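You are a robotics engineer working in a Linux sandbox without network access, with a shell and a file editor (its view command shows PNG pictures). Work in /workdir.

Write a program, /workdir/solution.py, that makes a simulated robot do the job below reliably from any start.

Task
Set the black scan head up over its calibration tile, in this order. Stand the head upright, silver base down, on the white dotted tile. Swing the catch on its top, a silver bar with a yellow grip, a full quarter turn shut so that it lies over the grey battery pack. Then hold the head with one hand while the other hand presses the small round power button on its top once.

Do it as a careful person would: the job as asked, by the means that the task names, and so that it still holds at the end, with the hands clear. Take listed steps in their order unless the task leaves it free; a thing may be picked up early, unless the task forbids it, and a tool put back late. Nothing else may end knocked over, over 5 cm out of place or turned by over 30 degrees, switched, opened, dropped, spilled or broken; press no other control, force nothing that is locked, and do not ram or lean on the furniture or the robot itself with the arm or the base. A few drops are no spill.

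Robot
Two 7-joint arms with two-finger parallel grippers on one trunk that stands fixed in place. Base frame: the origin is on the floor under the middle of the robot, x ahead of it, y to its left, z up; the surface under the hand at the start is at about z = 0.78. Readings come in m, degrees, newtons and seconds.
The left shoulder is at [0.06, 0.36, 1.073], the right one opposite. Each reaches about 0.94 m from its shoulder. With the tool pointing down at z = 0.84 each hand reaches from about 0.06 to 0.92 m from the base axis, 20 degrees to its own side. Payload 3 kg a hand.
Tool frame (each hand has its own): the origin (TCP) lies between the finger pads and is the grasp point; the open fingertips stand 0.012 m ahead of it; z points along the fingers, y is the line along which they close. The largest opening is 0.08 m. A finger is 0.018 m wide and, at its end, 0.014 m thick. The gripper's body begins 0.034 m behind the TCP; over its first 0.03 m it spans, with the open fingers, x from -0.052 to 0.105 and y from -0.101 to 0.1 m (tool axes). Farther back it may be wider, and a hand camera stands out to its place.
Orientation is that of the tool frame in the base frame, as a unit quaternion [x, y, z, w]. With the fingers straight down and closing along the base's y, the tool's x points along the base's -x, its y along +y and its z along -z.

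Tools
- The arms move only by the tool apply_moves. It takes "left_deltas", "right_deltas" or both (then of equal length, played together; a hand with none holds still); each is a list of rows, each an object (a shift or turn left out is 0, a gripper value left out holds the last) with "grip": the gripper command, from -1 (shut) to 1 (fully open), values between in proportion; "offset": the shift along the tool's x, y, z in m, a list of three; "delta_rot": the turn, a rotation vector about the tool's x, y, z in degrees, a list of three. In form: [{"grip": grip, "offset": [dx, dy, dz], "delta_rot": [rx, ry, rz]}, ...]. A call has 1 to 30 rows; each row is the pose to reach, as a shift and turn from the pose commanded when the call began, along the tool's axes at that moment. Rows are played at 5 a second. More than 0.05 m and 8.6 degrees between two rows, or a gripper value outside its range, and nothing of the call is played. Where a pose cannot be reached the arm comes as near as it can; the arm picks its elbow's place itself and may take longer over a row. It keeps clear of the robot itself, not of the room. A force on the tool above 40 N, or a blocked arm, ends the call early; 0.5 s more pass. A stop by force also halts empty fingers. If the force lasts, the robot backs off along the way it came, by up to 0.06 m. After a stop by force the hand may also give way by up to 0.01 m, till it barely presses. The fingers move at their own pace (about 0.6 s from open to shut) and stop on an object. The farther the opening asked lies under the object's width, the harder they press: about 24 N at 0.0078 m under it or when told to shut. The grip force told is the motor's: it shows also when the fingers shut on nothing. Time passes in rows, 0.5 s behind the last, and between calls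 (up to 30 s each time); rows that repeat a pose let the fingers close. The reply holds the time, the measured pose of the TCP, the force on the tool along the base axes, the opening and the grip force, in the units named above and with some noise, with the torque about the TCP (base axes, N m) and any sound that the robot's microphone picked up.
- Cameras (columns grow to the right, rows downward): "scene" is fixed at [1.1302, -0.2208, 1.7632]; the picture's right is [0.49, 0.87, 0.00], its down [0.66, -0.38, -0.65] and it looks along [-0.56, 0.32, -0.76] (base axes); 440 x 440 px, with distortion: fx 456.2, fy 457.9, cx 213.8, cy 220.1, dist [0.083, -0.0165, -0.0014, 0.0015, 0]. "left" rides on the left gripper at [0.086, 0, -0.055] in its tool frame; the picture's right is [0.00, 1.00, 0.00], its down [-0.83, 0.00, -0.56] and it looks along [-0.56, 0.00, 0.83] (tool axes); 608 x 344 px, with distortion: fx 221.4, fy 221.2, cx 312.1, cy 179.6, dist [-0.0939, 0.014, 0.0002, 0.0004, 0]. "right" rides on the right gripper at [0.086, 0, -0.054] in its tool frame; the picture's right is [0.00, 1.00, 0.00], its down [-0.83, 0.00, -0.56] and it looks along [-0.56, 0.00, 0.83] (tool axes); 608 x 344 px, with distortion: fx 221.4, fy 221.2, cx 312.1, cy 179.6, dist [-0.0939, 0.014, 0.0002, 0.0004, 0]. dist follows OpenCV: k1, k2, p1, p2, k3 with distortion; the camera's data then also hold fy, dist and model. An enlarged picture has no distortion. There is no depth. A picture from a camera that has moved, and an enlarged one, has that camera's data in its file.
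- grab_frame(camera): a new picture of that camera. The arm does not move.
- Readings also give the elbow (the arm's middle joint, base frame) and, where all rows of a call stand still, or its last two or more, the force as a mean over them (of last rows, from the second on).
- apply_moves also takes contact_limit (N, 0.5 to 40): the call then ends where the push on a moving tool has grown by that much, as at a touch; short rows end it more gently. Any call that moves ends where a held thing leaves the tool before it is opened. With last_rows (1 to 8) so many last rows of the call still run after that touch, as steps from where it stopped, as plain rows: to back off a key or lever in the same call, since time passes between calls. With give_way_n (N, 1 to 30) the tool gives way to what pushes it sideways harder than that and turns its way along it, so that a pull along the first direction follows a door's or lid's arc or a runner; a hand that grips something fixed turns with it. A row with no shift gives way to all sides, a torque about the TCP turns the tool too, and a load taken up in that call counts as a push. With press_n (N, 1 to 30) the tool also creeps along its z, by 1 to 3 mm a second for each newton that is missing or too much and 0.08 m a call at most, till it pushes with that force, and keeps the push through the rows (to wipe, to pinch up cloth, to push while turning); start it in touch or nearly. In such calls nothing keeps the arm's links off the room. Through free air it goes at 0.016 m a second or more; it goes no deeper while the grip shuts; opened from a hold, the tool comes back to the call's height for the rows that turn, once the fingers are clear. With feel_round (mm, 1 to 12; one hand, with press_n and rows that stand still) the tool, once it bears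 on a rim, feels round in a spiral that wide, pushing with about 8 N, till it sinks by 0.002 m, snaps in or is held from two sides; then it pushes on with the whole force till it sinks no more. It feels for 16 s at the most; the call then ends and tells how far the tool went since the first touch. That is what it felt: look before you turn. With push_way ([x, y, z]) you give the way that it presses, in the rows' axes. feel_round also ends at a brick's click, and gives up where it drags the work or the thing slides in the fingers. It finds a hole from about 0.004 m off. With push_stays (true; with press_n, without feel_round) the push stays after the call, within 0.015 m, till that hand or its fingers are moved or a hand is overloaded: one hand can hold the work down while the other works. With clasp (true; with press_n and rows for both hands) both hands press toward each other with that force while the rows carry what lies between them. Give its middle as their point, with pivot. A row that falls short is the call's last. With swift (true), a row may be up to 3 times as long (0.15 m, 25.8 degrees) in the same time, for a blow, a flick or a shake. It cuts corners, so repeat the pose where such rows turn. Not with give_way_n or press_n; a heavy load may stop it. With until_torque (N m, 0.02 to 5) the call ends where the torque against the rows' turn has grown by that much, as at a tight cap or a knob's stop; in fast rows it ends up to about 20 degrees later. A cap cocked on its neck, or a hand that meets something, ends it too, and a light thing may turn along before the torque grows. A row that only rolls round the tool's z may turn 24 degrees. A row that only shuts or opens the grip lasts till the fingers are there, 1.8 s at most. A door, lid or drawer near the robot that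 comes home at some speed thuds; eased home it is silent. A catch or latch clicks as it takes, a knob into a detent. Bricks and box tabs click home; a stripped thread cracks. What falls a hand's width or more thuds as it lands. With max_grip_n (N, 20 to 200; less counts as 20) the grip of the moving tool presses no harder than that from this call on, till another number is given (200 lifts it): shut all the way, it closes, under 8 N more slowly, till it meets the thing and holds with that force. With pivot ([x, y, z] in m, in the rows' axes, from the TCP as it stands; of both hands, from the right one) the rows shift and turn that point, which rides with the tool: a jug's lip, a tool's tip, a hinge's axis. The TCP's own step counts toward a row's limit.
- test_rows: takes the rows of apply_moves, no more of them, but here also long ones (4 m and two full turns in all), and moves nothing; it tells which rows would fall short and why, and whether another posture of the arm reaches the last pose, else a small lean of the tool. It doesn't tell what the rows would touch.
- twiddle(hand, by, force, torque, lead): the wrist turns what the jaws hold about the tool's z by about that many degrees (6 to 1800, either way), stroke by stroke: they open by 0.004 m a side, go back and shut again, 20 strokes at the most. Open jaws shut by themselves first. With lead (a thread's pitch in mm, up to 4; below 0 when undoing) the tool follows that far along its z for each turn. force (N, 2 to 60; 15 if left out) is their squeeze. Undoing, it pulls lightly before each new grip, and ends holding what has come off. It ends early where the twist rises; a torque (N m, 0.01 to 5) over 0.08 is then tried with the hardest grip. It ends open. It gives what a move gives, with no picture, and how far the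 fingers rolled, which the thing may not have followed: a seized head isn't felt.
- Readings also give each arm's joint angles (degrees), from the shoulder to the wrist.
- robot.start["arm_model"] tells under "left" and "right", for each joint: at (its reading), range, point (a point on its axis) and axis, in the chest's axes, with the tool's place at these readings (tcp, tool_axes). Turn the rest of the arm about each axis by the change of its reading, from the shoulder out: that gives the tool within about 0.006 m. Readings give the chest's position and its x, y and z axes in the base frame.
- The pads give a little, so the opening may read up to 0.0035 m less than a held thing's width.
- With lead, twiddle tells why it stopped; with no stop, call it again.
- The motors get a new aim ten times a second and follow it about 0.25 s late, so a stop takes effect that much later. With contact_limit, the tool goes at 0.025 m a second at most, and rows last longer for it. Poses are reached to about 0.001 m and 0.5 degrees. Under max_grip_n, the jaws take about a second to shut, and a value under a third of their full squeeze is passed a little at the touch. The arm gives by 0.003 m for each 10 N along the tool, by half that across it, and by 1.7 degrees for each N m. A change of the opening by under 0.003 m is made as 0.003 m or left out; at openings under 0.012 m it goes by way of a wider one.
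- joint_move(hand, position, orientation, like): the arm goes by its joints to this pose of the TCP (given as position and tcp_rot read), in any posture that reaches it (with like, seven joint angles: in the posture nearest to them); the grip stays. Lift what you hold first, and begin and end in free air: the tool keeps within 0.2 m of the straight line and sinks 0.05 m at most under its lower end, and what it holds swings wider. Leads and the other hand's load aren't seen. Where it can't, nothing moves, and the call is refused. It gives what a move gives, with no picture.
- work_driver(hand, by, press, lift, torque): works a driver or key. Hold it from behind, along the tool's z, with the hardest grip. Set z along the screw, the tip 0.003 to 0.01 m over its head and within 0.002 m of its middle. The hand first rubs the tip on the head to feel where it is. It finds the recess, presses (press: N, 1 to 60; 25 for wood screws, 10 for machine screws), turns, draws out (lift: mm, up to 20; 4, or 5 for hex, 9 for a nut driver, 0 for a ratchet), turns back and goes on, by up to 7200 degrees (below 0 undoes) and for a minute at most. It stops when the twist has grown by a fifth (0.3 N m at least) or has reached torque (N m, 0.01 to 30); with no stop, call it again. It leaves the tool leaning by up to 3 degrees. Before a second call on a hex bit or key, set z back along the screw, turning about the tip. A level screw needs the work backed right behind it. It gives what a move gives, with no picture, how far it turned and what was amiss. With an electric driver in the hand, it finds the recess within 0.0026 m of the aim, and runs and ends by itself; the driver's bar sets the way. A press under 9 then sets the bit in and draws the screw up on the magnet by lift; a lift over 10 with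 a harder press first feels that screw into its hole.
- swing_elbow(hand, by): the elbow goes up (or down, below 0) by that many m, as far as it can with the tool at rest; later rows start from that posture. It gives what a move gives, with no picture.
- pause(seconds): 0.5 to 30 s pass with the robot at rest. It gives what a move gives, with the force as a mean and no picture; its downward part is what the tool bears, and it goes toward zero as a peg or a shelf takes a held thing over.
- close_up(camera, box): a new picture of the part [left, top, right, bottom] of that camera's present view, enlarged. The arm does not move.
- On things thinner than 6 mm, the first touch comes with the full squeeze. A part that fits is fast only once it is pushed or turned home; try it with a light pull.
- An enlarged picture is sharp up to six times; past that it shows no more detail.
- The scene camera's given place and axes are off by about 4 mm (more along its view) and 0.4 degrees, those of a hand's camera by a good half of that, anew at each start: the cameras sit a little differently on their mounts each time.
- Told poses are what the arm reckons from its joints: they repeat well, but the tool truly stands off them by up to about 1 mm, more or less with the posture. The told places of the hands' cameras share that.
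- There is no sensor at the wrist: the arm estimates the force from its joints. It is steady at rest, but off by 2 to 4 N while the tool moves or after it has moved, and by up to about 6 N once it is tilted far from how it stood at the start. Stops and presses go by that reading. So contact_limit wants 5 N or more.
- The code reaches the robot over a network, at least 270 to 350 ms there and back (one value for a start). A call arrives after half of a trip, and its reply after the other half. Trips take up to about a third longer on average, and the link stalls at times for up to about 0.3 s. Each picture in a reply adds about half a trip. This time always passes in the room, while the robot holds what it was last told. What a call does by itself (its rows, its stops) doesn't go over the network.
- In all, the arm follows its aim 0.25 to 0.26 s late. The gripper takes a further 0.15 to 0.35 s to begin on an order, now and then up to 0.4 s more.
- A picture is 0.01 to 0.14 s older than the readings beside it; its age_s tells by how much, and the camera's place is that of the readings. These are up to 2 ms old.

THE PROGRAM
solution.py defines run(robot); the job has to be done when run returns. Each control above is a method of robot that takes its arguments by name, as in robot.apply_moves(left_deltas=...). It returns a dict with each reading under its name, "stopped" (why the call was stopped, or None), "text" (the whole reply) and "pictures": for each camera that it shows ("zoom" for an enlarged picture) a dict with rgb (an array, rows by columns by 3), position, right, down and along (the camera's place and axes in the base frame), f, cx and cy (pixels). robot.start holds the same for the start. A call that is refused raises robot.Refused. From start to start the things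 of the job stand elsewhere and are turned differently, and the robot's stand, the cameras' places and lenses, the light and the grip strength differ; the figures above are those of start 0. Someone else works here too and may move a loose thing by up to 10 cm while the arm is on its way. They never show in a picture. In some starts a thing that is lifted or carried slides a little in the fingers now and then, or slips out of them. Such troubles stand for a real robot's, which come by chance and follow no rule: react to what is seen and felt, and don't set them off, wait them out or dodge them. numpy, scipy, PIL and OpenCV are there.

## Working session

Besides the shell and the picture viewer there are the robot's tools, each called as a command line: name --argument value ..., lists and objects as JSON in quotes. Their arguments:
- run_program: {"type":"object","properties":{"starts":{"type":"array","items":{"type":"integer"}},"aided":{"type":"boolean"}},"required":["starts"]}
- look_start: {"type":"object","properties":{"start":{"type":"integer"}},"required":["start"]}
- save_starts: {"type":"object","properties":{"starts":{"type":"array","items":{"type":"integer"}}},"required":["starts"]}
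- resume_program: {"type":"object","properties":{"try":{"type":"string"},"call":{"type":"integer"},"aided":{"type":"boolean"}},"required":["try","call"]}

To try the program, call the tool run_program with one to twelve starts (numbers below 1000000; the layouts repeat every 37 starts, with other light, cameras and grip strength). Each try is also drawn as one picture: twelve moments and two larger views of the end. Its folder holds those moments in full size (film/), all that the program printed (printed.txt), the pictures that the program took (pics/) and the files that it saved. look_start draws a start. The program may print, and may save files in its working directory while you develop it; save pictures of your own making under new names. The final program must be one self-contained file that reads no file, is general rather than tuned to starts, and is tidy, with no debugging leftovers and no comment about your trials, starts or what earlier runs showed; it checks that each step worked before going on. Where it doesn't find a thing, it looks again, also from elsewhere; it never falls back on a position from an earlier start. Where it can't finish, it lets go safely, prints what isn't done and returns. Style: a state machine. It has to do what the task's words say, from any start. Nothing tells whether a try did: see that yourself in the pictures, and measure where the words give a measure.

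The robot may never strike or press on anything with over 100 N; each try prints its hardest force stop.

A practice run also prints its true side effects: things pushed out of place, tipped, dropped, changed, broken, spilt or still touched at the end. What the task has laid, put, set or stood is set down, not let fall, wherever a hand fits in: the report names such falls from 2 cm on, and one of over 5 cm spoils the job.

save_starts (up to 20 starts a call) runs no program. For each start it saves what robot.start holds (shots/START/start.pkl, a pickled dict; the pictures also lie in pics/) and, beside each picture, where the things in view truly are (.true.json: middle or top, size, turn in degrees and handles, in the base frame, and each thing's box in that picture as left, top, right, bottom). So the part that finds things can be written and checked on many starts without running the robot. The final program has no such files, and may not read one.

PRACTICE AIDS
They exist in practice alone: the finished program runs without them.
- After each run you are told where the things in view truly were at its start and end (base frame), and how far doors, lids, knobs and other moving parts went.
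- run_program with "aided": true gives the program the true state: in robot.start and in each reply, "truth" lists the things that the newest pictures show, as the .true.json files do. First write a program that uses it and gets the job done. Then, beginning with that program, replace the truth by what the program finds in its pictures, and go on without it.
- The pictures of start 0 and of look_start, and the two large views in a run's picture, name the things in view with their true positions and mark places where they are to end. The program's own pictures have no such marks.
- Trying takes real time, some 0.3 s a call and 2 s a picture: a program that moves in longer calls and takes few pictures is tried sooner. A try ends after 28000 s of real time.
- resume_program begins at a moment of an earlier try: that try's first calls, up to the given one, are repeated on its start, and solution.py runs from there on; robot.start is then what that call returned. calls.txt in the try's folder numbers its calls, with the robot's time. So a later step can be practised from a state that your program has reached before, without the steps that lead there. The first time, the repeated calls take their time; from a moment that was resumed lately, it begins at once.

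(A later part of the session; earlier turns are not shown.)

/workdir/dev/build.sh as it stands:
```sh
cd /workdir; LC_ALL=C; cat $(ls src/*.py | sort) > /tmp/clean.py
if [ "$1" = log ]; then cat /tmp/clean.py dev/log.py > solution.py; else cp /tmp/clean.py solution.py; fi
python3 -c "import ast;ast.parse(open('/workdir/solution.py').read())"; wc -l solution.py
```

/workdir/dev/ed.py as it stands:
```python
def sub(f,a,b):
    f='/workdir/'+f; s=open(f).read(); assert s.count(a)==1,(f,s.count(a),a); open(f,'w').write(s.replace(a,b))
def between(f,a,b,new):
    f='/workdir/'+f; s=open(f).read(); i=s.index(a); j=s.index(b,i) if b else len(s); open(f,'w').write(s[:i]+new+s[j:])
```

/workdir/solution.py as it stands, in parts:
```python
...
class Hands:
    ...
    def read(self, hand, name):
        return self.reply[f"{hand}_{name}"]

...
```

run_program --starts '[8,10,19,9,11,34]' --aided true

```text
start 8: the program ran to its end; ended at 194 s after 118 calls; force stops 0; side effects: none; picture: runs/060_start8/film.png
truly, at the start (base frame, m): black scan head middle [0.641, 0.103, 0.868], turned 19.0 degrees; calibration tile middle [0.771, 0.268, 0.788], turned 28.0 degrees; pack catch lever middle [0.646, 0.092, 0.964], turned to 90.0 degrees (shut 0.0, open 90.0); scan head power button middle [0.68, 0.137, 0.923], slid to -0.0 (shut 0.0, open 0.002); battery pack middle [0.605, 0.09, 0.939], turned 19.0 degrees
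truly, at the end (base frame, m): black scan head middle [0.771, 0.282, 0.884], turned 74.0 degrees; calibration tile middle [0.772, 0.269, 0.788], turned 29.0 degrees; pack catch lever middle [0.768, 0.271, 0.98], turned to -0.0 degrees (shut 0.0, open 90.0); scan head power button middle [0.767, 0.334, 0.939], slid to -0.0 (shut 0.0, open 0.002); battery pack middle [0.76, 0.245, 0.955], turned 74.0 degrees
truly, parts that move: pack catch lever turns from 0 (shut) to 90 (open) degrees: 90 at the start, -0 to 90 on the way, -0 at the end; scan head power button slides from 0 (shut) to 2 (open) mm: -0 at the start, -0 to 1.5 on the way, -0 at the end
FAULT ('drop', 0.066)
drop; tile bearing in head frame -2
after 0.075 26.2 tilt 15 [-90. -46.  99.]
carry_head: injected drop
Done: the head stands on the tile
Done: the catch is shut
Done: the power button was pressed
Done: the tile is in its place

start 10: the program ran to its end; ended at 171 s after 116 calls; force stops 0; side effects: none; picture: runs/060_start10/film.png
truly, at the start (base frame, m): black scan head middle [0.604, -0.008, 0.868], turned 62.0 degrees; calibration tile middle [0.682, 0.199, 0.788], turned -56.0 degrees; pack catch lever middle [0.616, -0.013, 0.964], turned to 90.0 degrees (shut 0.0, open 90.0); scan head power button middle [0.61, 0.044, 0.923], slid to -0.0 (shut 0.0, open 0.002); battery pack middle [0.586, -0.042, 0.939], turned 62.0 degrees
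truly, at the end (base frame, m): black scan head middle [0.683, 0.201, 0.884], turned 80.0 degrees; calibration tile middle [0.682, 0.199, 0.788], turned -56.0 degrees; pack catch lever middle [0.681, 0.19, 0.98], turned to 0.0 degrees (shut 0.0, open 90.0); scan head power button middle [0.673, 0.252, 0.939], slid to -0.0 (shut 0.0, open 0.002); battery pack middle [0.676, 0.163, 0.955], turned 80.0 degrees
truly, parts that move: pack catch lever turns from 0 (shut) to 90 (open) degrees: 90 at the start, -0 to 90 on the way, 0 at the end; scan head power button slides from 0 (shut) to 2 (open) mm: -0 at the start, -0 to 1.5 on the way, -0 at the end
FAULT ('drop', 0.07)
drop; tile bearing in head frame -4
after 0.0745 22.0 tilt 16 [ 68. -91.  98.]
carry_head: injected drop
Done: the head stands on the tile
Done: the catch is shut
Done: the power button was pressed
Done: the tile is in its place

start 19: the program ran to its end; ended at 170 s after 112 calls; force stops 0; side effects: none; picture: runs/060_start19/film.png
truly, at the start (base frame, m): black scan head middle [0.525, -0.025, 0.868], turned 19.0 degrees; calibration tile middle [0.728, 0.064, 0.788], turned -122.0 degrees; pack catch lever middle [0.53, -0.036, 0.964], turned to 90.0 degrees (shut 0.0, open 90.0); scan head power button middle [0.564, 0.01, 0.923], slid to -0.0 (shut 0.0, open 0.002); battery pack middle [0.489, -0.037, 0.939], turned 19.0 degrees
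truly, at the end (base frame, m): black scan head middle [0.729, 0.061, 0.884], turned 89.0 degrees; calibration tile middle [0.729, 0.064, 0.788], turned -121.0 degrees; pack catch lever middle [0.728, 0.05, 0.98], turned to 0.0 degrees (shut 0.0, open 90.0); scan head power button middle [0.71, 0.11, 0.939], slid to -0.0 (shut 0.0, open 0.002); battery pack middle [0.728, 0.023, 0.955], turned 89.0 degrees; marker pen middle [0.707, -0.283, 0.789], turned 147.0 degrees; wire brush middle [0.612, -0.336, 0.8], turned 139.0 degrees
truly, parts that move: pack catch lever turns from 0 (shut) to 90 (open) degrees: 90 at the start, -0 to 90 on the way, 0 at the end; scan head power button slides from 0 (shut) to 2 (open) mm: -0 at the start, -0 to 1.5 on the way, -0 at the end
FAULT ('drop', 0.062)
drop; tile bearing in head frame -42
after 0.0794 28.8 tilt 16 [ 90. -38.  98.]
carry_head: injected drop
Done: the head stands on the tile
Done: the catch is shut
Done: the power button was pressed
Done: the tile is in its place

start 9: the program ran to its end; ended at 180 s after 114 calls; force stops 0; side effects: none; picture: runs/060_start9/film.png
truly, at the start (base frame, m): black scan head middle [0.506, -0.021, 0.868], turned 40.0 degrees; calibration tile middle [0.728, 0.129, 0.788], turned -101.0 degrees; pack catch lever middle [0.515, -0.03, 0.964], turned to 90.0 degrees (shut 0.0, open 90.0); scan head power button middle [0.531, 0.024, 0.923], slid to -0.0 (shut 0.0, open 0.002); battery pack middle [0.476, -0.046, 0.939], turned 40.0 degrees
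truly, at the end (base frame, m): black scan head middle [0.728, 0.131, 0.884], turned 95.0 degrees; calibration tile middle [0.728, 0.13, 0.788], turned -101.0 degrees; pack catch lever middle [0.728, 0.12, 0.98], turned to 0.0 degrees (shut 0.0, open 90.0); scan head power button middle [0.705, 0.178, 0.939], slid to -0.0 (shut 0.0, open 0.002); battery pack middle [0.731, 0.093, 0.955], turned 95.0 degrees
truly, parts that move: pack catch lever turns from 0 (shut) to 90 (open) degrees: 90 at the start, -0 to 90 on the way, 0 at the end; scan head power button slides from 0 (shut) to 2 (open) mm: -0 at the start, -0 to 1.5 on the way, -0 at the end
FAULT ('drop', 0.06)
drop; tile bearing in head frame -42
after 0.0761 34.4 tilt 13 [ 90. -57.  97.]
carry_head: injected drop
Done: the head stands on the tile
Done: the catch is shut
Done: the power button was pressed
Done: the tile is in its place

start 11: the program ran to its end; ended at 134 s after 80 calls; force stops 0; side effects: none; picture: runs/060_start11/film.png
truly, at the start (base frame, m): black scan head middle [0.691, -0.137, 0.868], turned -111.0 degrees; calibration tile middle [0.739, 0.141, 0.788], turned -18.0 degrees; pack catch lever middle [0.679, -0.134, 0.964], turned to 90.0 degrees (shut 0.0, open 90.0); scan head power button middle [0.692, -0.189, 0.923], slid to -0.0 (shut 0.0, open 0.002); battery pack middle [0.705, -0.101, 0.939], turned -111.0 degrees; near clamp arm middle [0.976, -0.569, 1.13], turned to -0.3 degrees (shut 0.0, open 55.0)
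truly, at the end (base frame, m): black scan head middle [0.733, 0.139, 0.884], turned -97.0 degrees; calibration tile middle [0.739, 0.141, 0.788], turned -18.0 degrees; pack catch lever middle [0.734, 0.15, 0.98], turned to 0.0 degrees (shut 0.0, open 90.0); scan head power button middle [0.746, 0.089, 0.939], slid to -0.0 (shut 0.0, open 0.002); battery pack middle [0.737, 0.177, 0.955], turned -97.0 degrees
truly, parts that move: pack catch lever turns from 0 (shut) to 90 (open) degrees: 90 at the start, -0 to 90 on the way, 0 at the end; scan head power button slides from 0 (shut) to 2 (open) mm: -0 at the start, -0 to 1.5 on the way, -0 at the end; near clamp arm turns from 0 (shut) to 55 (open) degrees: -0.3 at the start, -0.3 to -0.3 on the way, -0.3 at the end
FAULT ('drop', 0.064)
drop; tile bearing in head frame 176
after 0.0742 38.1 tilt 1 [ 12. -58. 105.]
carry_head: injected drop
Done: the head stands on the tile
Done: the catch is shut
Done: the power button was pressed
Done: the tile is in its place

start 34: the program ran to its end; ended at 158 s after 97 calls; force stops 0; side effects: none; picture: runs/060_start34/film.png
truly, at the start (base frame, m): black scan head middle [0.524, -0.005, 0.868], turned 71.0 degrees; calibration tile middle [0.791, 0.134, 0.788], turned -43.0 degrees; pack catch lever middle [0.536, -0.007, 0.964], turned to 90.0 degrees (shut 0.0, open 90.0); scan head power button middle [0.521, 0.047, 0.923], slid to -0.0 (shut 0.0, open 0.002); battery pack middle [0.511, -0.041, 0.939], turned 71.0 degrees
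truly, at the end (base frame, m): black scan head middle [0.768, 0.147, 0.884], turned 75.0 degrees; calibration tile middle [0.767, 0.141, 0.788], turned -43.0 degrees; pack catch lever middle [0.765, 0.136, 0.98], turned to 0.0 degrees (shut 0.0, open 90.0); scan head power button middle [0.762, 0.198, 0.939], slid to -0.0 (shut 0.0, open 0.002); battery pack middle [0.758, 0.11, 0.955], turned 75.0 degrees
truly, parts that move: pack catch lever turns from 0 (shut) to 90 (open) degrees: 90 at the start, -0 to 90 on the way, 0 at the end; scan head power button slides from 0 (shut) to 2 (open) mm: -0 at the start, -0 to 1.5 on the way, -0 at the end
FAULT ('drop', 0.06)
drop; tile bearing in head frame -47
after 0.0744 38.9 tilt 0 [ -8. -52. 104.]
carry_head: injected drop
Done: the head stands on the tile
Done: the catch is shut
Done: the power button was pressed
Done: the tile is in its place
```

```bash
cd /workdir; for s in 8 10 19 34; do echo == $s; grep -v "tile \(left\|right\|scene\)" runs/060_start$s/log.txt | sed -n '8,32p' | cut -c1-130; done
```

```text
== 8
28   TROUBLE injected drop
28 recover  t=37 real 54
30   held True [5.990e+01 1.000e-01 1.346e+02] tilt 14.9 ('0,1,19 -0.4', 15) 25.7
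37 survey  t=56 real 74
48   head left ('d0.47', '18,-3,21 -0.6', 'tilt 13', 84.0, True) (14, 90.0)
48 carry_head ('left', 1.0) t=56 real 92
53   head left ('d0.33', '18,-4,22 -0.7', 'tilt 13', 90.0, True) (14, 90.0)
55   head left ('d0.27', '18,-6,23 -0.4', 'tilt 13', 90.0, True) (14, 90.0)
60   held True [1.07e+01 1.00e-01 1.31e+02] tilt 13.0 ('1,0,21 -0.5', 13) 26.2
69   held True [ 10.1   0.4 130.8] tilt 13.2 ('1,1,21 -0.0', 13) 25.7
71   held True [ 10.    0.2 130.9] tilt 13.3 ('1,0,20 -0.7', 13) 26.6
75   held True [ 10.1   0.4 130.6] tilt 13.1 ('0,-0,21 -0.7', 13) 25.7
83   head left ('d0.32', '0,1,0 -0.3', 'tilt 0', 86.0, True) (0, 90.0)
84 shut_catch  t=122 real 169
88   head left ('d0.34', '2,0,0 -0.2', 'tilt 0', 90.0, True) (0, 90.0)
95   head left ('d0.34', '1,-1,0 -0.2', 'tilt 0', 0.0, True) (0, -0.0)
96 press_button  t=147 real 196
101   head right ('d0.33', '1,1,0 -0.0', 'tilt 0', 0.0, True) (0, -0.0)
103   head right ('d0.27', '1,0,0 -0.3', 'tilt 0', 0.0, None) (0, -0.0)
117   head right ('d0.33', '1,1,0 -0.3', 'tilt 0', 0.0, False) (0, -0.0)
118 recover  t=194 real 245
118 END head-tile 4,10,16 45.0 tile-home 1,-4,-0 1.4 real 245
== 10
27   TROUBLE injected drop
27 recover  t=33 real 50
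29   held True [ 60.7  -0.2 132.6] tilt 16.3 ('0,0,21 0.8', 16) 22.1
36 survey  t=50 real 70
46   head left ('d0.46', '18,-1,20 0.2', 'tilt 13', 90.0, True) (13, 90.0)
46 carry_head ('left', 1.0) t=50 real 82
51   head left ('d0.33', '18,-3,20 0.3', 'tilt 13', 90.0, True) (13, 90.0)
53   head left ('d0.26', '19,-5,21 0.6', 'tilt 13', 90.0, True) (13, 90.0)
58   held True [  9.3   0.6 125.7] tilt 13.3 ('0,0,19 -0.3', 13) 22.2
67   held True [ 10.3  -0.  128.9] tilt 13.2 ('0,0,19 -0.3', 13) 21.8
69   held True [ 1.050e+01 -1.000e-01  1.289e+02] tilt 13.4 ('-0,0,19 0.3', 14) 21.8
73   held True [ 1.010e+01 -1.000e-01  1.289e+02] tilt 13.2 ('1,0,19 0.3', 13) 21.8
81   head left ('d0.33', '-0,-0,0 0.0', 'tilt 0', 90.0, True) (0, 90.0)
82 shut_catch  t=106 real 149
86   head left ('d0.36', '1,-0,0 0.1', 'tilt 0', 90.0, True) (0, 90.0)
93   head left ('d0.36', '-0,-0,0 0.0', 'tilt 0', 0.0, True) (0, -0.0)
94 press_button  t=128 real 173
99   head right ('d0.34', '1,0,0 -0.1', 'tilt 0', 0.0, True) (0, -0.0)
101   head right ('d0.28', '1,0,0 -0.1', 'tilt 0', 0.0, None) (0, -0.0)
115   head right ('d0.34', '2,0,0 -0.3', 'tilt 0', 0.0, False) (0, 0.0)
116 recover  t=171 real 216
116 END head-tile 1,0,16 136.0 tile-home -1,-2,-0 0.2 real 216
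== 19
25   TROUBLE injected drop
25 recover  t=32 real 44
31 survey  t=45 real 57
42   head left ('d0.47', '22,1,20 -0.4', 'tilt 14', 86.0, True) (14, 90.0)
42 carry_head ('left', 1.0) t=45 real 72
47   head left ('d0.33', '22,1,20 -0.3', 'tilt 14', 90.0, True) (14, 90.0)
49   head left ('d0.27', '23,-0,20 -0.1', 'tilt 14', 90.0, True) (14, 90.0)
54   held True [ 8.200e+00 -1.000e-01  1.299e+02] tilt 14.3 ('1,0,18 -0.4', 14) 29.0
63   held True [  8.6  -0.2 129.8] tilt 14.3 ('1,-0,18 -0.4', 14) 28.9
65   held True [  8.3   0.4 130. ] tilt 14.3 ('1,-0,19 0.2', 14) 29.0
69   held True [  8.5   0.2 129.8] tilt 13.8 ('1,-0,18 -0.4', 14) 29.3
77   head left ('d0.33', '1,-0,0 -0.3', 'tilt 0', 90.0, True) (0, 90.0)
78 shut_catch  t=104 real 141
82   head left ('d0.34', '0,-1,0 -0.1', 'tilt 0', 90.0, True) (0, 90.0)
89   head left ('d0.35', '1,1,0 0.1', 'tilt 0', 0.0, True) (0, -0.0)
90 press_button  t=127 real 166
95   head right ('d0.34', '1,0,0 0.1', 'tilt 0', 2.0, True) (0, -0.0)
97   head right ('d0.28', '1,0,0 0.0', 'tilt 0', 0.0, None) (0, -0.0)
111   head right ('d0.34', '1,0,0 0.2', 'tilt 0', 2.0, False) (0, 0.0)
112 recover  t=170 real 210
112 END head-tile 5,3,16 -150.0 tile-home -3,-2,-0 0.9 real 210
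== 34
36   held True [  9.8  -0.5 127.5] tilt 0.6 ('0,1,2 0.4', 0) 38.3
41   TROUBLE injected drop
41 recover  t=64 real 71
43   held True [ 16.8  -0.4 143.9] tilt 0.7 ('-0,1,1 0.7', 0) 38.5
47   held True [ 1.710e+01 -1.000e-01  1.441e+02] tilt 0.8 ('0,0,1 -0.2', 0) 39.3
52 survey  t=84 real 93
62   head left ('d0.46', '1,0,0 0.1', 'tilt 0', 88.0, True) (0, 90.0)
62 shut_catch  t=84 real 105
67   head left ('d0.34', '2,0,0 0.3', 'tilt 0', 90.0, True) (0, 90.0)
74   head left ('d0.34', '1,0,0 0.1', 'tilt 0', 0.0, True) (0, -0.0)
75 press_button  t=116 real 129
80   head right ('d0.34', '2,1,0 -0.3', 'tilt 0', 0.0, True) (0, -0.0)
82   head right ('d0.27', '2,1,0 -0.2', 'tilt 0', 0.0, True) (0, -0.0)
96   head right ('d0.34', '1,1,0 0.2', 'tilt 0', 0.0, False) (0, 0.0)
97 recover  t=158 real 173
97 END head-tile -2,3,16 118.0 tile-home -22,-12,-0 0.2 real 173
```

```bash
cd /workdir; sh dev/build.sh; awk 'length>120{print FILENAME": "FNR}' solution.py; python3 -m pyflakes solution.py 2>&1 | head; python3 - <<'E'
import ast,re,collections
s=open('/workdir/solution.py').read(); t=ast.parse(s)
names=[]
for n in ast.walk(t):
    if isinstance(n,(ast.FunctionDef,ast.ClassDef)): names.append(n.name)
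    if isinstance(n,ast.Name) and isinstance(n.ctx,ast.Store): names.append(n.id)
    if isinstance(n,ast.Attribute) and isinstance(n.ctx,ast.Store): names.append(n.attr)
    if isinstance(n,ast.alias): names.append(n.asname or n.name)
print([n for n in set(names) if len(re.findall(r'\b'+n+r'\b',s))<2])
for n in ast.walk(t):
    if isinstance(n,ast.FunctionDef):
        used={m.id for m in ast.walk(n) if isinstance(m,ast.Name) and isinstance(m.ctx,ast.Load)}
        st={m.id for m in ast.walk(n) if isinstance(m,ast.Name) and isinstance(m.ctx,ast.Store)}|{a.arg for a in n.args.args}
        if st-used-{'_','self'}: print(n.name,st-used-{'_','self'})
E
grep -n "#" solution.py | grep -v "# ----"; cat src/c_arm.py
```

```text
1759 solution.py
python3.13: No module named pyflakes
[]
606:# Balls round the gripper and the wrist, as x, y, z and radius in the tool's frame.
610:# Balls round the forearm: the share of the way from elbow to wrist, the shift along the wrist's hinge, the radius.
612:# Balls round the column that carries a shoulder, as x, y, z from the shoulder and radius.
804:CARRY_SPEED = 0.035  # slow, so that the hand does not drag the head along if that slips out
805:BODY_SQUEEZE = 0.45  # holds the body with full force, but is too wide to seize the pack
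815:FLATTEST_DRAG = 46  # flatter fingers touch with their smooth sides instead of their pads
834:# The fingers lie flat and press with their smooth sides; under their rubber pads the button may switch twice.

# ---------------------------------------------------------------- the arms

# Balls round the gripper and the wrist, as x, y, z and radius in the tool's frame.
HAND_BALLS = np.array([[0, y, -56, 24] for y in range(-80, 81, 20)] + [[0, y, -80, 30] for y in (-70, -35, 35, 70)]
                      + [[-41, 0, -60, 16], [-41, 0, -78, 16], [92, 0, -71, 23], [55, 0, -88, 15],
                         [0, 0, -125, 48], [0, 0, -170, 52], [0, 0, -220, 57]]) * MM
# Balls round the forearm: the share of the way from elbow to wrist, the shift along the wrist's hinge, the radius.
FOREARM_BALLS = np.array([[0.4, 0, 0.065], [0.7, -0.06, 0.055], [1, 0, 0.06], [1, -0.07, 0.06]])
# Balls round the column that carries a shoulder, as x, y, z from the shoulder and radius.
SHOULDER_BALLS = np.array([[0, 0, z, 0.075] for z in (-0.2, -0.1, 0, 0.1, 0.2)])
EASY_POSTURE = np.array([0, 0, 0, 100, 0, 90, 0])
ALOFT_Z = BENCH_Z + 0.38


def crossing(axis):
    """The matrix that gives axis x vector for rows of vectors."""
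    x, y, z = axis
    return np.array([[0, z, -y], [-z, 0, x], [y, -x, 0]])


def dots(a, b):
    return np.einsum("...i,...i", a, b)


def spin(axis, angle, vectors):
    """Vectors turned about one axis by angles in radians."""
    along = vectors @ np.outer(axis, axis)
    return along + (vectors - along) * np.cos(angle)[:, None] + vectors @ crossing(axis) * np.sin(angle)[:, None]


def angle_about(axis, a, b):
    return np.arctan2(dots(a @ crossing(axis), b), dots(a, b) - (a @ axis) * (b @ axis))


def two_turns(outer, inner, a, b):
    """Both pairs of angles about two crossed axes that turn a into b; NaN where there are none."""
    a, b = (np.vstack([vectors, vectors]) for vectors in np.broadcast_arrays(a, b))
    u, v = b @ outer, a @ inner
    with np.errstate(invalid="ignore"):
        w = np.repeat([1, -1], len(a) // 2) * np.sqrt(dots(a, a) - u * u - v * v)
    between = np.column_stack([u, v, w]) @ [outer, inner, inner @ crossing(outer)]
    return angle_about(outer, between, b), angle_about(inner, a, between)


def hand_balls(frame):
    return np.column_stack([placed(frame, HAND_BALLS[:, :3]), HAND_BALLS[:, 3]])


def gap_to_head(balls, head, boxes=HEAD_HULL):
    """The least distance of each set of balls from the head."""
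    centres = placed(inverse(head), balls[..., :3])[..., None, :]
    outside = np.maximum(np.maximum(boxes[:, 0] - centres, centres - boxes[:, 1]), 0)
    return (np.linalg.norm(outside, axis=-1).min(-1) - balls[..., 3]).min(-1)


def gap_between(first, second):
    return (np.linalg.norm(first[:, None, :3] - second[:, :3], axis=-1) - first[:, None, 3] - second[:, 3]).min()


@dataclass
class Way:
    """A way through tool poses that an arm can follow; `posture` is how it begins."""
    hand: str
    poses: list
    cost: float
    posture: np.ndarray
    steps: list
    balls: list
    choice: dict = field(default_factory=dict)

    def balls_at(self, index):
        """The balls round the arm at one of the poses."""
        return self.balls[np.argmin([abs(step - self.poses[index]).max() for step in self.steps])]


class Arm:
    """The kinematics of one arm."""

    def __init__(self, hand, start):
        model = start["arm_model"][hand]
        chest = pose(start["chest position"], np.transpose(start["chest axes"]))
        self.hand = hand
        self.at, self.range = np.array(model["at"]), np.array(model["range"])
        self.points = placed(chest, model["point"])
        self.axes = np.array(model["axis"]) @ chest[:3, :3].T
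        self.to_rest = inverse(chest @ pose(model["tcp"], np.transpose(model["tool_axes"])))
        self.shoulder, self.elbow, self.wrist = self.points[[0, 3, 4]]
        self.upper, self.lower = (np.linalg.norm(end - self.elbow) for end in (self.shoulder, self.wrist))
        self.straight = angle_about(self.axes[3], self.wrist - self.elbow, self.elbow - self.shoulder)
        wrist = placed(self.to_rest, self.wrist)
        self.wrist_back, self.wrist_aside = -wrist[2], np.hypot(*wrist[:2])

    def spare(self, poses):
        """How much reach the arm has to spare at each pose."""
        poses = np.asarray(poses)
        along = poses[..., :3, 2]
        line = poses[..., :3, 3] - self.wrist_back * along - self.shoulder
        ahead = dots(line, along)
        return self.upper + self.lower - np.hypot(ahead, np.sqrt(dots(line, line) - ahead ** 2) - self.wrist_aside)

    def aloft(self, frame):
        """A pose above the given one, from which the arm is free to swing."""
        out = (frame[:3, 3] - self.shoulder) * [1, 1, 0]
        inward = np.clip(np.linalg.norm(out) - 0.62, 0, 0.1)
        return moved(frame, [0, 0, max(ALOFT_Z - frame[2, 3], 0.02)] - inward * unit(bearing(out)))

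    def rest(self):
        """The way to a pose high up on the arm's own side."""
        outward = 20 * np.sign(self.shoulder[1])
        return self.way([tool(self.shoulder + 0.32 * unit(outward) + [0, 0, 0.3], outward, 90, False)], [], 0)

    def postures(self, poses, margin):
        """All postures that reach the poses within the joints' ranges, with the last joint in small steps.

        Gives for each the number of its pose, its joint angles, its elbow and the balls round its forearm.
        """
        axes, middle, half = self.axes, self.range.mean(1), np.ptp(self.range, axis=1) / 2
        motion = np.asarray(poses) @ self.to_rest
        steps = np.radians(np.arange(margin - half[6], half[6] - margin, 3) + middle[6] - self.at[6])
        number, turns = np.repeat(np.arange(len(poses)), len(steps)), np.tile(steps, len(poses))[:, None]

        def readings():
            joints = slice(7 - turns.shape[1], 7)
            return wrap(self.at[joints] + np.degrees(turns) - middle[joints]) + middle[joints]

        def in_range():
            joints = slice(7 - turns.shape[1], 7)
            return (abs(readings() - middle[joints]) <= half[joints] - margin + 1e-6).all(1)

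        def from_hand(vector, joints):
            """Where a vector fixed to an earlier link points, given the turns of the joints after it."""
            for joint in joints:
                vector = spin(axes[joint], -turns[:, joint - 7], vector)
            return np.einsum("nij,nj->ni", motion[number, :3, :3], vector)

        up, down = self.shoulder - self.elbow, self.wrist - self.elbow
        shoulder = np.einsum("nji,nj->ni", motion[:, :3, :3], self.shoulder - motion[:, :3, 3])
        line = spin(axes[6], turns[:, 0], shoulder[number] - self.points[6]) + self.points[6] - self.wrist
        cosine = (dots(line, line) - self.upper ** 2 - self.lower ** 2) / (2 * self.upper * self.lower)
        number, turns, line, cosine = (values[abs(cosine) < 1] for values in (number, turns, line, cosine))
        fourth = self.straight + np.arccos(cosine)
        wrist_turns = two_turns(axes[4], axes[5], line, spin(axes[3], -fourth, up) - down)
        number, turns = np.tile(number, 2), np.column_stack([np.tile(fourth, 2), *wrist_turns, np.tile(turns[:, 0], 2)])
        keep = in_range()
        number, turns = number[keep], turns[keep]

        along, across = from_hand(axes[2], range(3, 7)), from_hand(axes[3], range(3, 7))
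        first, second = two_turns(axes[0], axes[1], axes[2], along)
        third = angle_about(axes[2], axes[3], spin(axes[1], -second, spin(axes[0], -first, np.tile(across, (2, 1)))))
        number, turns = np.tile(number, 2), np.column_stack([first, second, third, np.tile(turns, (2, 1))])
        keep = in_range()
        number, turns = number[keep], turns[keep]
        elbows = self.shoulder - from_hand(up, range(3, 7))
        lines = np.stack([from_hand(down, range(4, 7)), from_hand(axes[5], [6])], 1)
        centres = elbows[:, None] + FOREARM_BALLS[:, :2] @ lines
        return number, readings(), elbows, np.dstack([centres, np.tile(FOREARM_BALLS[:, 2], (len(centres), 1))])

    def reaches(self, poses, care):
        """Whether some posture reaches each of the poses. `care` scales the margins to be kept."""
        return self.spare(poses).min() > 0.012 * care and len(set(self.postures(poses, 8 * care)[0])) == len(poses)

    def way(self, poses, heads, care):
        """The way through the poses from the best first posture, or None.

        From there on the robot moves its joints as little as it can. `heads` are the poses that
        the head takes meanwhile.
        """
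        if not self.reaches(poses, care):
            return None
        steps = [poses[0]] + in_steps(poses[0], poses[1:], 0.08, 20)
        number, joints, elbows, forearms = self.postures(steps, 8 * care)
        margins = np.minimum(joints - self.range[:, 0], self.range[:, 1] - joints)
        bend = joints[:, 3] - self.at[3] - np.degrees(self.straight)
        strain = (np.exp(-margins / 15).sum(1) + 2 * np.exp(-bend / 20)
                  + 4 * np.maximum(self.shoulder[2] + 0.1 - elbows[:, 2], 0)
                  + 0.1 * (((joints - EASY_POSTURE) / 90)[:, :5] ** 2).sum(1))
        lowest = (forearms[..., 2] - forearms[..., 3]).min(1) - BENCH_Z
        tracks, costs = [np.flatnonzero(number == 0)], 0.0
        for k, step in enumerate(steps):
            here = np.flatnonzero(number == k)
            if not len(here):
                return None
            jumps = cdist(joints[tracks[-1]], joints[here])
            now, jump = here[jumps.argmin(1)], jumps.min(1)
            clear = lowest[now] > 0.045 + 0.025 * care
            if heads and lowest[now].min() < 0.23:
                clear &= gap_to_head(forearms[now], min(heads, key=lambda head: apart(head, step))) > 0.01 + 0.01 * care
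            costs = costs + np.where(clear & (jump < 55), strain[now] + (jump / 60) ** 2, np.inf)
            tracks.append(now)
            if not np.isfinite(costs.min()):
                return None
        picks = [track[costs.argmin()] for track in tracks[1:]]
        balls = [np.vstack([hand_balls(step), forearms[pick]]) for step, pick in zip(steps, picks)]
        return Way(self.hand, poses, costs.min() / len(steps), joints[picks[0]], steps, balls)
```

```bash
cd /workdir; python3 - <<'E'
exec(open('dev/ed.py').read())
sub('src/d_plan.py','# The fingers lie flat and press with their smooth sides; under their rubber pads the button may switch twice.','# The fingers lie flat, so that their smooth sides press the button in one even stroke.')
E
sh dev/build.sh; rm -rf /tmp/src_061; cp -r src /tmp/src_061; md5sum solution.py
```

```text
1759 solution.py
90ab94423c12c2a6ba2ccfaf6f0119a9  solution.py
```

run_program --starts '[333,334,335,336,337,338,339,340,341,342,343,344]'

```text
start 333: the program ran to its end; ended at 196 s after 100 calls; force stops 0; side effects: none; picture: runs/061_start333/film.png
truly, at the start (base frame, m): black scan head middle [0.546, -0.068, 0.868], turned 75.0 degrees; calibration tile middle [0.876, 0.257, 0.788], turned 77.0 degrees; pack catch lever middle [0.558, -0.07, 0.964], turned to 90.0 degrees (shut 0.0, open 90.0); scan head power button middle [0.54, -0.016, 0.923], slid to -0.0 (shut 0.0, open 0.002); battery pack middle [0.536, -0.104, 0.939], turned 75.0 degrees
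truly, at the end (base frame, m): black scan head middle [0.873, 0.255, 0.884], turned -93.0 degrees; calibration tile middle [0.874, 0.257, 0.788], turned 86.0 degrees; pack catch lever middle [0.874, 0.266, 0.98], turned to 0.0 degrees (shut 0.0, open 90.0); scan head power button middle [0.89, 0.205, 0.939], slid to -0.0 (shut 0.0, open 0.002); battery pack middle [0.876, 0.293, 0.955], turned -93.0 degrees
truly, parts that move: pack catch lever turns from 0 (shut) to 90 (open) degrees: 90 at the start, -0 to 90 on the way, 0 at the end; scan head power button slides from 0 (shut) to 2 (open) mm: -0 at the start, -0 to 1.5 on the way, -0 at the end
Done: the head stands on the tile
Done: the catch is shut
Done: the power button was pressed
Done: the tile is in its place

start 334: the program ran to its end; ended at 125 s after 64 calls; force stops 0; side effects: none; picture: runs/061_start334/film.png
truly, at the start (base frame, m): black scan head middle [0.595, -0.052, 0.868], turned 142.0 degrees; calibration tile middle [0.684, 0.228, 0.788], turned 78.0 degrees; pack catch lever middle [0.601, -0.042, 0.964], turned to 90.0 degrees (shut 0.0, open 90.0); scan head power button middle [0.545, -0.038, 0.923], slid to -0.0 (shut 0.0, open 0.002); battery pack middle [0.625, -0.076, 0.939], turned 142.0 degrees
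truly, at the end (base frame, m): black scan head middle [0.682, 0.227, 0.884], turned -101.0 degrees; calibration tile middle [0.684, 0.228, 0.788], turned 78.0 degrees; pack catch lever middle [0.684, 0.238, 0.98], turned to 0.0 degrees (shut 0.0, open 90.0); scan head power button middle [0.691, 0.176, 0.939], slid to -0.0 (shut 0.0, open 0.002); battery pack middle [0.689, 0.264, 0.955], turned -101.0 degrees
truly, parts that move: pack catch lever turns from 0 (shut) to 90 (open) degrees: 90 at the start, -0 to 90 on the way, 0 at the end; scan head power button slides from 0 (shut) to 2 (open) mm: -0 at the start, -0 to 1.5 on the way, -0 at the end
Done: the head stands on the tile
Done: the catch is shut
Done: the power button was pressed
Done: the tile is in its place

start 335: the program ran to its end; ended at 234 s after 125 calls; force stops 0; side effects: none; picture: runs/061_start335/film.png
truly, at the start (base frame, m): black scan head middle [0.52, 0.064, 0.868], turned -77.0 degrees; calibration tile middle [0.779, 0.351, 0.788], turned -55.0 degrees; pack catch lever middle [0.509, 0.059, 0.964], turned to 90.0 degrees (shut 0.0, open 90.0); scan head power button middle [0.55, 0.02, 0.923], slid to -0.0 (shut 0.0, open 0.002); battery pack middle [0.512, 0.101, 0.939], turned -77.0 degrees
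truly, at the end (base frame, m): black scan head middle [0.786, 0.351, 0.884], turned -44.0 degrees; calibration tile middle [0.781, 0.352, 0.788], turned -45.0 degrees; pack catch lever middle [0.778, 0.359, 0.98], turned to 0.0 degrees (shut 0.0, open 90.0); scan head power button middle [0.834, 0.331, 0.939], slid to -0.0 (shut 0.0, open 0.002); battery pack middle [0.759, 0.378, 0.955], turned -44.0 degrees
truly, parts that move: pack catch lever turns from 0 (shut) to 90 (open) degrees: 90 at the start, -0 to 90 on the way, 0 at the end; scan head power button slides from 0 (shut) to 2 (open) mm: -0 at the start, -0 to 1.5 on the way, -0 at the end
Done: the head stands on the tile
Done: the catch is shut
Done: the power button was pressed
Done: the tile is in its place

start 336: the program ran to its end; ended at 261 s after 133 calls; force stops 0; side effects: none; picture: runs/061_start336/film.png
truly, at the start (base frame, m): black scan head middle [0.387, 0.344, 0.868], turned 60.0 degrees; calibration tile middle [0.527, 0.894, 0.788], turned 179.0 degrees; pack catch lever middle [0.399, 0.339, 0.964], turned to 90.0 degrees (shut 0.0, open 90.0); scan head power button middle [0.395, 0.395, 0.923], slid to -0.0 (shut 0.0, open 0.002); battery pack middle [0.368, 0.311, 0.939], turned 60.0 degrees
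truly, at the end (base frame, m): black scan head middle [0.529, 0.887, 0.884], turned -1.0 degrees; calibration tile middle [0.532, 0.89, 0.788], turned 178.0 degrees; pack catch lever middle [0.518, 0.887, 0.98], turned to 0.0 degrees (shut 0.0, open 90.0); scan head power button middle [0.577, 0.905, 0.939], slid to -0.0 (shut 0.0, open 0.002); battery pack middle [0.491, 0.887, 0.955], turned -1.0 degrees
truly, parts that move: pack catch lever turns from 0 (shut) to 90 (open) degrees: 90 at the start, -0 to 90 on the way, 0 at the end; scan head power button slides from 0 (shut) to 2 (open) mm: -0 at the start, -0 to 1.4 on the way, -0 at the end; emergency stop button slides from 0 (shut) to 8 (open) mm: 0 at the start, 0 to 0 on the way, 0 at the end; far clamp lever turns from 0 (shut) to 90 (open) degrees: 0 at the start, 0 to 0 on the way, 0 at the end; near clamp arm turns from 0 (shut) to 55 (open) degrees: -0.3 at the start, -0.3 to -0.3 on the way, -0.3 at the end; reset button slides from 0 (shut) to 4 (open) mm: -0 at the start, -0 to -0 on the way, -0 at the end
Done: the head stands on the tile
Done: the catch is shut
Done: the power button was pressed
Done: the tile is in its place

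start 337: the program ran to its end; ended at 255 s after 135 calls; force stops 0; side effects: none; picture: runs/061_start337/film.png
truly, at the start (base frame, m): black scan head middle [0.769, -0.042, 0.868], turned -14.0 degrees; calibration tile middle [0.882, 0.156, 0.788], turned -65.0 degrees; pack catch lever middle [0.768, -0.055, 0.964], turned to 90.0 degrees (shut 0.0, open 90.0); scan head power button middle [0.821, -0.036, 0.923], slid to -0.0 (shut 0.0, open 0.002)
truly, at the end (base frame, m): black scan head middle [0.874, 0.15, 0.884], turned -74.0 degrees; calibration tile middle [0.873, 0.149, 0.788], turned -74.0 degrees; pack catch lever middle [0.871, 0.16, 0.98], turned to 0.0 degrees (shut 0.0, open 90.0); scan head power button middle [0.905, 0.108, 0.939], slid to -0.0 (shut 0.0, open 0.002); battery pack middle [0.863, 0.186, 0.955], turned -74.0 degrees
truly, parts that move: pack catch lever turns from 0 (shut) to 90 (open) degrees: 90 at the start, -0 to 90 on the way, 0 at the end; scan head power button slides from 0 (shut) to 2 (open) mm: -0 at the start, -0 to 1.5 on the way, -0 at the end
Done: the head stands on the tile
Done: the catch is shut
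Done: the power button was pressed
Done: the tile is in its place

start 338: the program ran to its end; ended at 254 s after 144 calls; force stops 0; side effects: none; picture: runs/061_start338/film.png
truly, at the start (base frame, m): black scan head middle [0.646, 0.12, 0.868], turned 85.0 degrees; calibration tile middle [0.938, 0.095, 0.788], turned 136.0 degrees; pack catch lever middle [0.658, 0.12, 0.964], turned to 90.0 degrees (shut 0.0, open 90.0); scan head power button middle [0.631, 0.169, 0.923], slid to -0.0 (shut 0.0, open 0.002); battery pack middle [0.643, 0.082, 0.939], turned 85.0 degrees
truly, at the end (base frame, m): black scan head middle [0.937, 0.097, 0.884], turned 58.0 degrees; calibration tile middle [0.937, 0.097, 0.788], turned 147.0 degrees; pack catch lever middle [0.931, 0.088, 0.98], turned to 0.0 degrees (shut 0.0, open 90.0); scan head power button middle [0.947, 0.148, 0.939], slid to -0.0 (shut 0.0, open 0.002); battery pack middle [0.916, 0.065, 0.955], turned 58.0 degrees
truly, parts that move: pack catch lever turns from 0 (shut) to 90 (open) degrees: 90 at the start, -0 to 90 on the way, 0 at the end; scan head power button slides from 0 (shut) to 2 (open) mm: -0 at the start, -0 to 1.5 on the way, -0 at the end; emergency stop button slides from 0 (shut) to 8 (open) mm: 0 at the start, 0 to 0 on the way, 0 at the end; reset button slides from 0 (shut) to 4 (open) mm: -0 at the start, -0 to -0 on the way, -0 at the end; hatch down button slides from 0 (shut) to 4 (open) mm: -0 at the start, -0 to -0 on the way, -0 at the end
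Done: the head stands on the tile
Done: the catch is shut
Done: the power button was pressed
Done: the tile is in its place

start 339: the program ran to its end; ended at 190 s after 105 calls; force stops 0; side effects: none; picture: runs/061_start339/film.png
truly, at the start (base frame, m): black scan head middle [0.509, -0.122, 0.868], turned 166.0 degrees; calibration tile middle [0.837, 0.259, 0.788], turned -82.0 degrees; pack catch lever middle [0.51, -0.109, 0.964], turned to 90.0 degrees (shut 0.0, open 90.0); scan head power button middle [0.457, -0.129, 0.923], slid to -0.0 (shut 0.0, open 0.002); battery pack middle [0.546, -0.131, 0.939], turned 166.0 degrees
truly, at the end (base frame, m): black scan head middle [0.841, 0.252, 0.884], turned -93.0 degrees; calibration tile middle [0.838, 0.26, 0.788], turned -93.0 degrees; pack catch lever middle [0.842, 0.263, 0.98], turned to 0.0 degrees (shut 0.0, open 90.0); scan head power button middle [0.858, 0.203, 0.939], slid to -0.0 (shut 0.0, open 0.002); battery pack middle [0.843, 0.29, 0.955], turned -93.0 degrees
truly, parts that move: pack catch lever turns from 0 (shut) to 90 (open) degrees: 90 at the start, -0 to 90 on the way, 0 at the end; scan head power button slides from 0 (shut) to 2 (open) mm: -0 at the start, -0 to 1.5 on the way, -0 at the end
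Done: the head stands on the tile
Done: the catch is shut
Done: the power button was pressed
Done: the tile is in its place

start 340: the program ran to its end; ended at 127 s after 67 calls; force stops 0; side effects: none; picture: runs/061_start340/film.png
truly, at the start (base frame, m): black scan head middle [0.47, -0.096, 0.868], turned -75.0 degrees; calibration tile middle [0.666, 0.122, 0.788], turned -21.0 degrees; pack catch lever middle [0.458, -0.1, 0.964], turned to 90.0 degrees (shut 0.0, open 90.0); scan head power button middle [0.501, -0.137, 0.923], slid to -0.0 (shut 0.0, open 0.002); battery pack middle [0.46, -0.059, 0.939], turned -75.0 degrees; wire brush middle [0.576, -0.371, 0.8], turned 139.0 degrees
truly, at the end (base frame, m): black scan head middle [0.667, 0.12, 0.884], turned -95.0 degrees; calibration tile middle [0.666, 0.121, 0.788], turned -21.0 degrees; pack catch lever middle [0.668, 0.131, 0.98], turned to 0.0 degrees (shut 0.0, open 90.0); scan head power button middle [0.682, 0.07, 0.939], slid to -0.0 (shut 0.0, open 0.002); battery pack middle [0.671, 0.158, 0.955], turned -95.0 degrees
truly, parts that move: pack catch lever turns from 0 (shut) to 90 (open) degrees: 90 at the start, -0 to 90 on the way, 0 at the end; scan head power button slides from 0 (shut) to 2 (open) mm: -0 at the start, -0 to 1.4 on the way, -0 at the end
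Done: the head stands on the tile
Done: the catch is shut
Done: the power button was pressed
Done: the tile is in its place

start 341: the program ran to its end; ended at 121 s after 69 calls; force stops 0; side effects: none; picture: runs/061_start341/film.png
truly, at the start (base frame, m): black scan head middle [0.641, 0.103, 0.868], turned 19.0 degrees; calibration tile middle [0.771, 0.268, 0.788], turned 28.0 degrees; pack catch lever middle [0.646, 0.092, 0.964], turned to 90.0 degrees (shut 0.0, open 90.0); scan head power button middle [0.68, 0.137, 0.923], slid to -0.0 (shut 0.0, open 0.002); battery pack middle [0.605, 0.09, 0.939], turned 19.0 degrees
truly, at the end (base frame, m): black scan head middle [0.772, 0.269, 0.884], turned 75.0 degrees; calibration tile middle [0.771, 0.268, 0.788], turned 28.0 degrees; pack catch lever middle [0.769, 0.259, 0.98], turned to 0.0 degrees (shut 0.0, open 90.0); scan head power button middle [0.766, 0.321, 0.939], slid to -0.0 (shut 0.0, open 0.002); battery pack middle [0.762, 0.233, 0.955], turned 75.0 degrees
truly, parts that move: pack catch lever turns from 0 (shut) to 90 (open) degrees: 90 at the start, -0 to 90 on the way, 0 at the end; scan head power button slides from 0 (shut) to 2 (open) mm: -0 at the start, -0 to 1.4 on the way, -0 at the end
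Done: the head stands on the tile
Done: the catch is shut
Done: the power button was pressed
Done: the tile is in its place

start 342: the program ran to its end; ended at 209 s after 125 calls; force stops 0; side effects: none; picture: runs/061_start342/film.png
truly, at the start (base frame, m): black scan head middle [0.506, -0.021, 0.868], turned 40.0 degrees; calibration tile middle [0.728, 0.129, 0.788], turned -101.0 degrees; pack catch lever middle [0.515, -0.03, 0.964], turned to 90.0 degrees (shut 0.0, open 90.0); scan head power button middle [0.531, 0.024, 0.923], slid to -0.0 (shut 0.0, open 0.002); battery pack middle [0.476, -0.046, 0.939], turned 40.0 degrees
truly, at the end (base frame, m): black scan head middle [0.729, 0.134, 0.884], turned 97.0 degrees; calibration tile middle [0.728, 0.129, 0.788], turned -101.0 degrees; pack catch lever middle [0.73, 0.123, 0.98], turned to 0.0 degrees (shut 0.0, open 90.0); scan head power button middle [0.705, 0.18, 0.939], slid to -0.0 (shut 0.0, open 0.002); battery pack middle [0.734, 0.096, 0.955], turned 96.0 degrees
truly, parts that move: pack catch lever turns from 0 (shut) to 90 (open) degrees: 90 at the start, -0 to 90 on the way, 0 at the end; scan head power button slides from 0 (shut) to 2 (open) mm: -0 at the start, -0 to 1.5 on the way, -0 at the end
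carry_head: the head is not in the fingers
carry_head: the head is sliding out of the fingers
Done: the head stands on the tile
Done: the catch is shut
Done: the power button was pressed
Done: the tile is in its place

start 343: the program ran to its end; ended at 126 s after 68 calls; force stops 0; side effects: none; picture: runs/061_start343/film.png
truly, at the start (base frame, m): black scan head middle [0.604, -0.008, 0.868], turned 62.0 degrees; calibration tile middle [0.682, 0.199, 0.788], turned -56.0 degrees; pack catch lever middle [0.616, -0.013, 0.964], turned to 90.0 degrees (shut 0.0, open 90.0); scan head power button middle [0.61, 0.044, 0.923], slid to -0.0 (shut 0.0, open 0.002); battery pack middle [0.586, -0.042, 0.939], turned 62.0 degrees
truly, at the end (base frame, m): black scan head middle [0.684, 0.205, 0.884], turned 80.0 degrees; calibration tile middle [0.682, 0.199, 0.788], turned -56.0 degrees; pack catch lever middle [0.682, 0.194, 0.98], turned to -0.0 degrees (shut 0.0, open 90.0); scan head power button middle [0.673, 0.256, 0.939], slid to -0.0 (shut 0.0, open 0.002); battery pack middle [0.677, 0.168, 0.955], turned 80.0 degrees
truly, parts that move: pack catch lever turns from 0 (shut) to 90 (open) degrees: 90 at the start, -0 to 90 on the way, -0 at the end; scan head power button slides from 0 (shut) to 2 (open) mm: -0 at the start, -0 to 1.5 on the way, -0 at the end
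Done: the head stands on the tile
Done: the catch is shut
Done: the power button was pressed
Done: the tile is in its place

start 344: the program ran to its end; ended at 129 s after 66 calls; force stops 0; side effects: none; picture: runs/061_start344/film.png
truly, at the start (base frame, m): black scan head middle [0.691, -0.137, 0.868], turned -111.0 degrees; calibration tile middle [0.739, 0.141, 0.788], turned -18.0 degrees; pack catch lever middle [0.679, -0.134, 0.964], turned to 90.0 degrees (shut 0.0, open 90.0); scan head power button middle [0.692, -0.189, 0.923], slid to -0.0 (shut 0.0, open 0.002); battery pack middle [0.705, -0.101, 0.939], turned -111.0 degrees
truly, at the end (base frame, m): black scan head middle [0.737, 0.139, 0.884], turned -93.0 degrees; calibration tile middle [0.739, 0.141, 0.788], turned -18.0 degrees; pack catch lever middle [0.738, 0.15, 0.98], turned to -0.0 degrees (shut 0.0, open 90.0); scan head power button middle [0.754, 0.09, 0.939], slid to -0.0 (shut 0.0, open 0.002); battery pack middle [0.739, 0.177, 0.955], turned -93.0 degrees
truly, parts that move: pack catch lever turns from 0 (shut) to 90 (open) degrees: 90 at the start, -0 to 90 on the way, -0 at the end; scan head power button slides from 0 (shut) to 2 (open) mm: -0 at the start, -0 to 1.4 on the way, -0 at the end
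Done: the head stands on the tile
Done: the catch is shut
Done: the power button was pressed
Done: the tile is in its place
```

```bash
cd /workdir; ls runs/061_start342 runs/061_start342/film; ls runs/061_start342/pics | tail -8; cat > dev/ends.py <<'E'
import sys,glob,json,re,cv2,numpy as np
ims=[]
for d in sorted(glob.glob('/workdir/runs/%s_*'%sys.argv[1])):
    fs=sorted(glob.glob(d+'/pics/*.png'))
    calls=open(d+'/calls.txt').read().splitlines()
    hand=[f for f in fs if re.search(r'_(left|right)\.png',f)]
    last=fs[-1]
    im=cv2.imread(last); im=cv2.resize(im,(400,226)); cv2.putText(im,d.split('start')[-1]+' '+last.split('/')[-1],(4,16),0,.5,(0,255,255),1); ims.append(im)
while len(ims)%4: ims.append(ims[0]*0)
cv2.imwrite('/workdir/dev/v.png',np.vstack([np.hstack(ims[i:i+4]) for i in range(0,len(ims),4)]))
E
python3 dev/ends.py 061
```

```text
runs/061_start342:
calls.txt
film
film.png
pics
printed.txt
solution.py

runs/061_start342/film:
00_0s.png
01_20s.png
02_32s.png
03_52s.png
04_70s.png
05_83s.png
06_102s.png
07_116s.png
08_139s.png
09_166s.png
10_184s.png
11_209s.png
123_left.json
123_left.png
130_right.json
130_right.png
133_right.json
133_right.png
149_right.json
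149_right.png
```

View /workdir/dev/v.png

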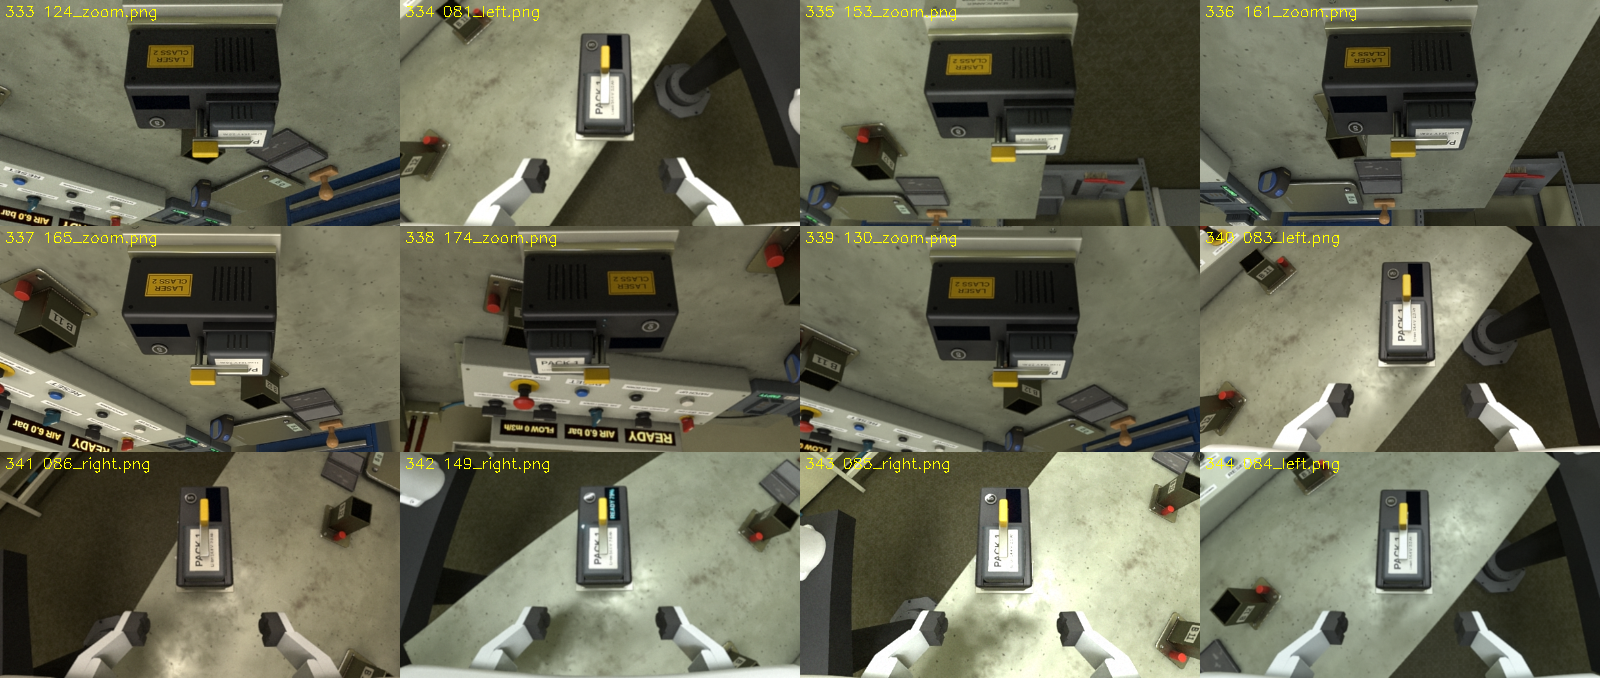

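```bash
cd /workdir; python3 - <<'E'
import glob,cv2,numpy as np,re
fs=[f for f in sorted(glob.glob('runs/061_start342/pics/*.png')) if re.search(r'_(left|right)',f)]
print([f.split('/')[-1][:-4] for f in fs])
ims=[]
for f in fs:
    im=cv2.resize(cv2.imread(f)[:,130:480],(228,224)); cv2.putText(im,f.split('/')[-1][:-4],(4,16),0,.5,(0,255,255),1); ims.append(im)
while len(ims)%7: ims.append(ims[0]*0)
cv2.imwrite('dev/v.png',np.vstack([np.hstack(ims[i:i+7]) for i in range(0,len(ims),7)]))
E
tail -n 28 runs/061_start342/calls.txt | cut -c1-200
```

```text
['000_left', '000_right', '009_left', '012_left', '018_left', '021_left', '024_right', '034_left', '035_right', '046_left', '049_left', '055_left', '064_left', '065_right', '075_left', '078_left', '084_left', '086_left', '088_right', '091_left', '094_left', '098_left', '108_left', '114_left', '123_left', '130_right', '133_right', '149_right']
98 150.9 s apply_moves
99 156.6 s apply_moves
100 158.3 s apply_moves
101 160.3 s apply_moves
102 160.6 s grab_frame
103 162.8 s apply_moves
104 165.5 s joint_move
105 170.1 s joint_move
106 170.4 s test_rows
107 172.3 s apply_moves
108 172.7 s grab_frame
109 175.0 s apply_moves
110 175.3 s grab_frame
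111 176.8 s apply_moves
112 179.5 s apply_moves
113 181.2 s apply_moves
114 184.0 s joint_move
115 184.4 s test_rows
116 186.9 s apply_moves
117 188.8 s apply_moves
118 193.0 s apply_moves
119 196.1 s apply_moves
120 198.0 s apply_moves
121 201.5 s joint_move
122 203.2 s apply_moves
123 205.8 s apply_moves
124 206.2 s grab_frame
125 208.6 s apply_moves
```

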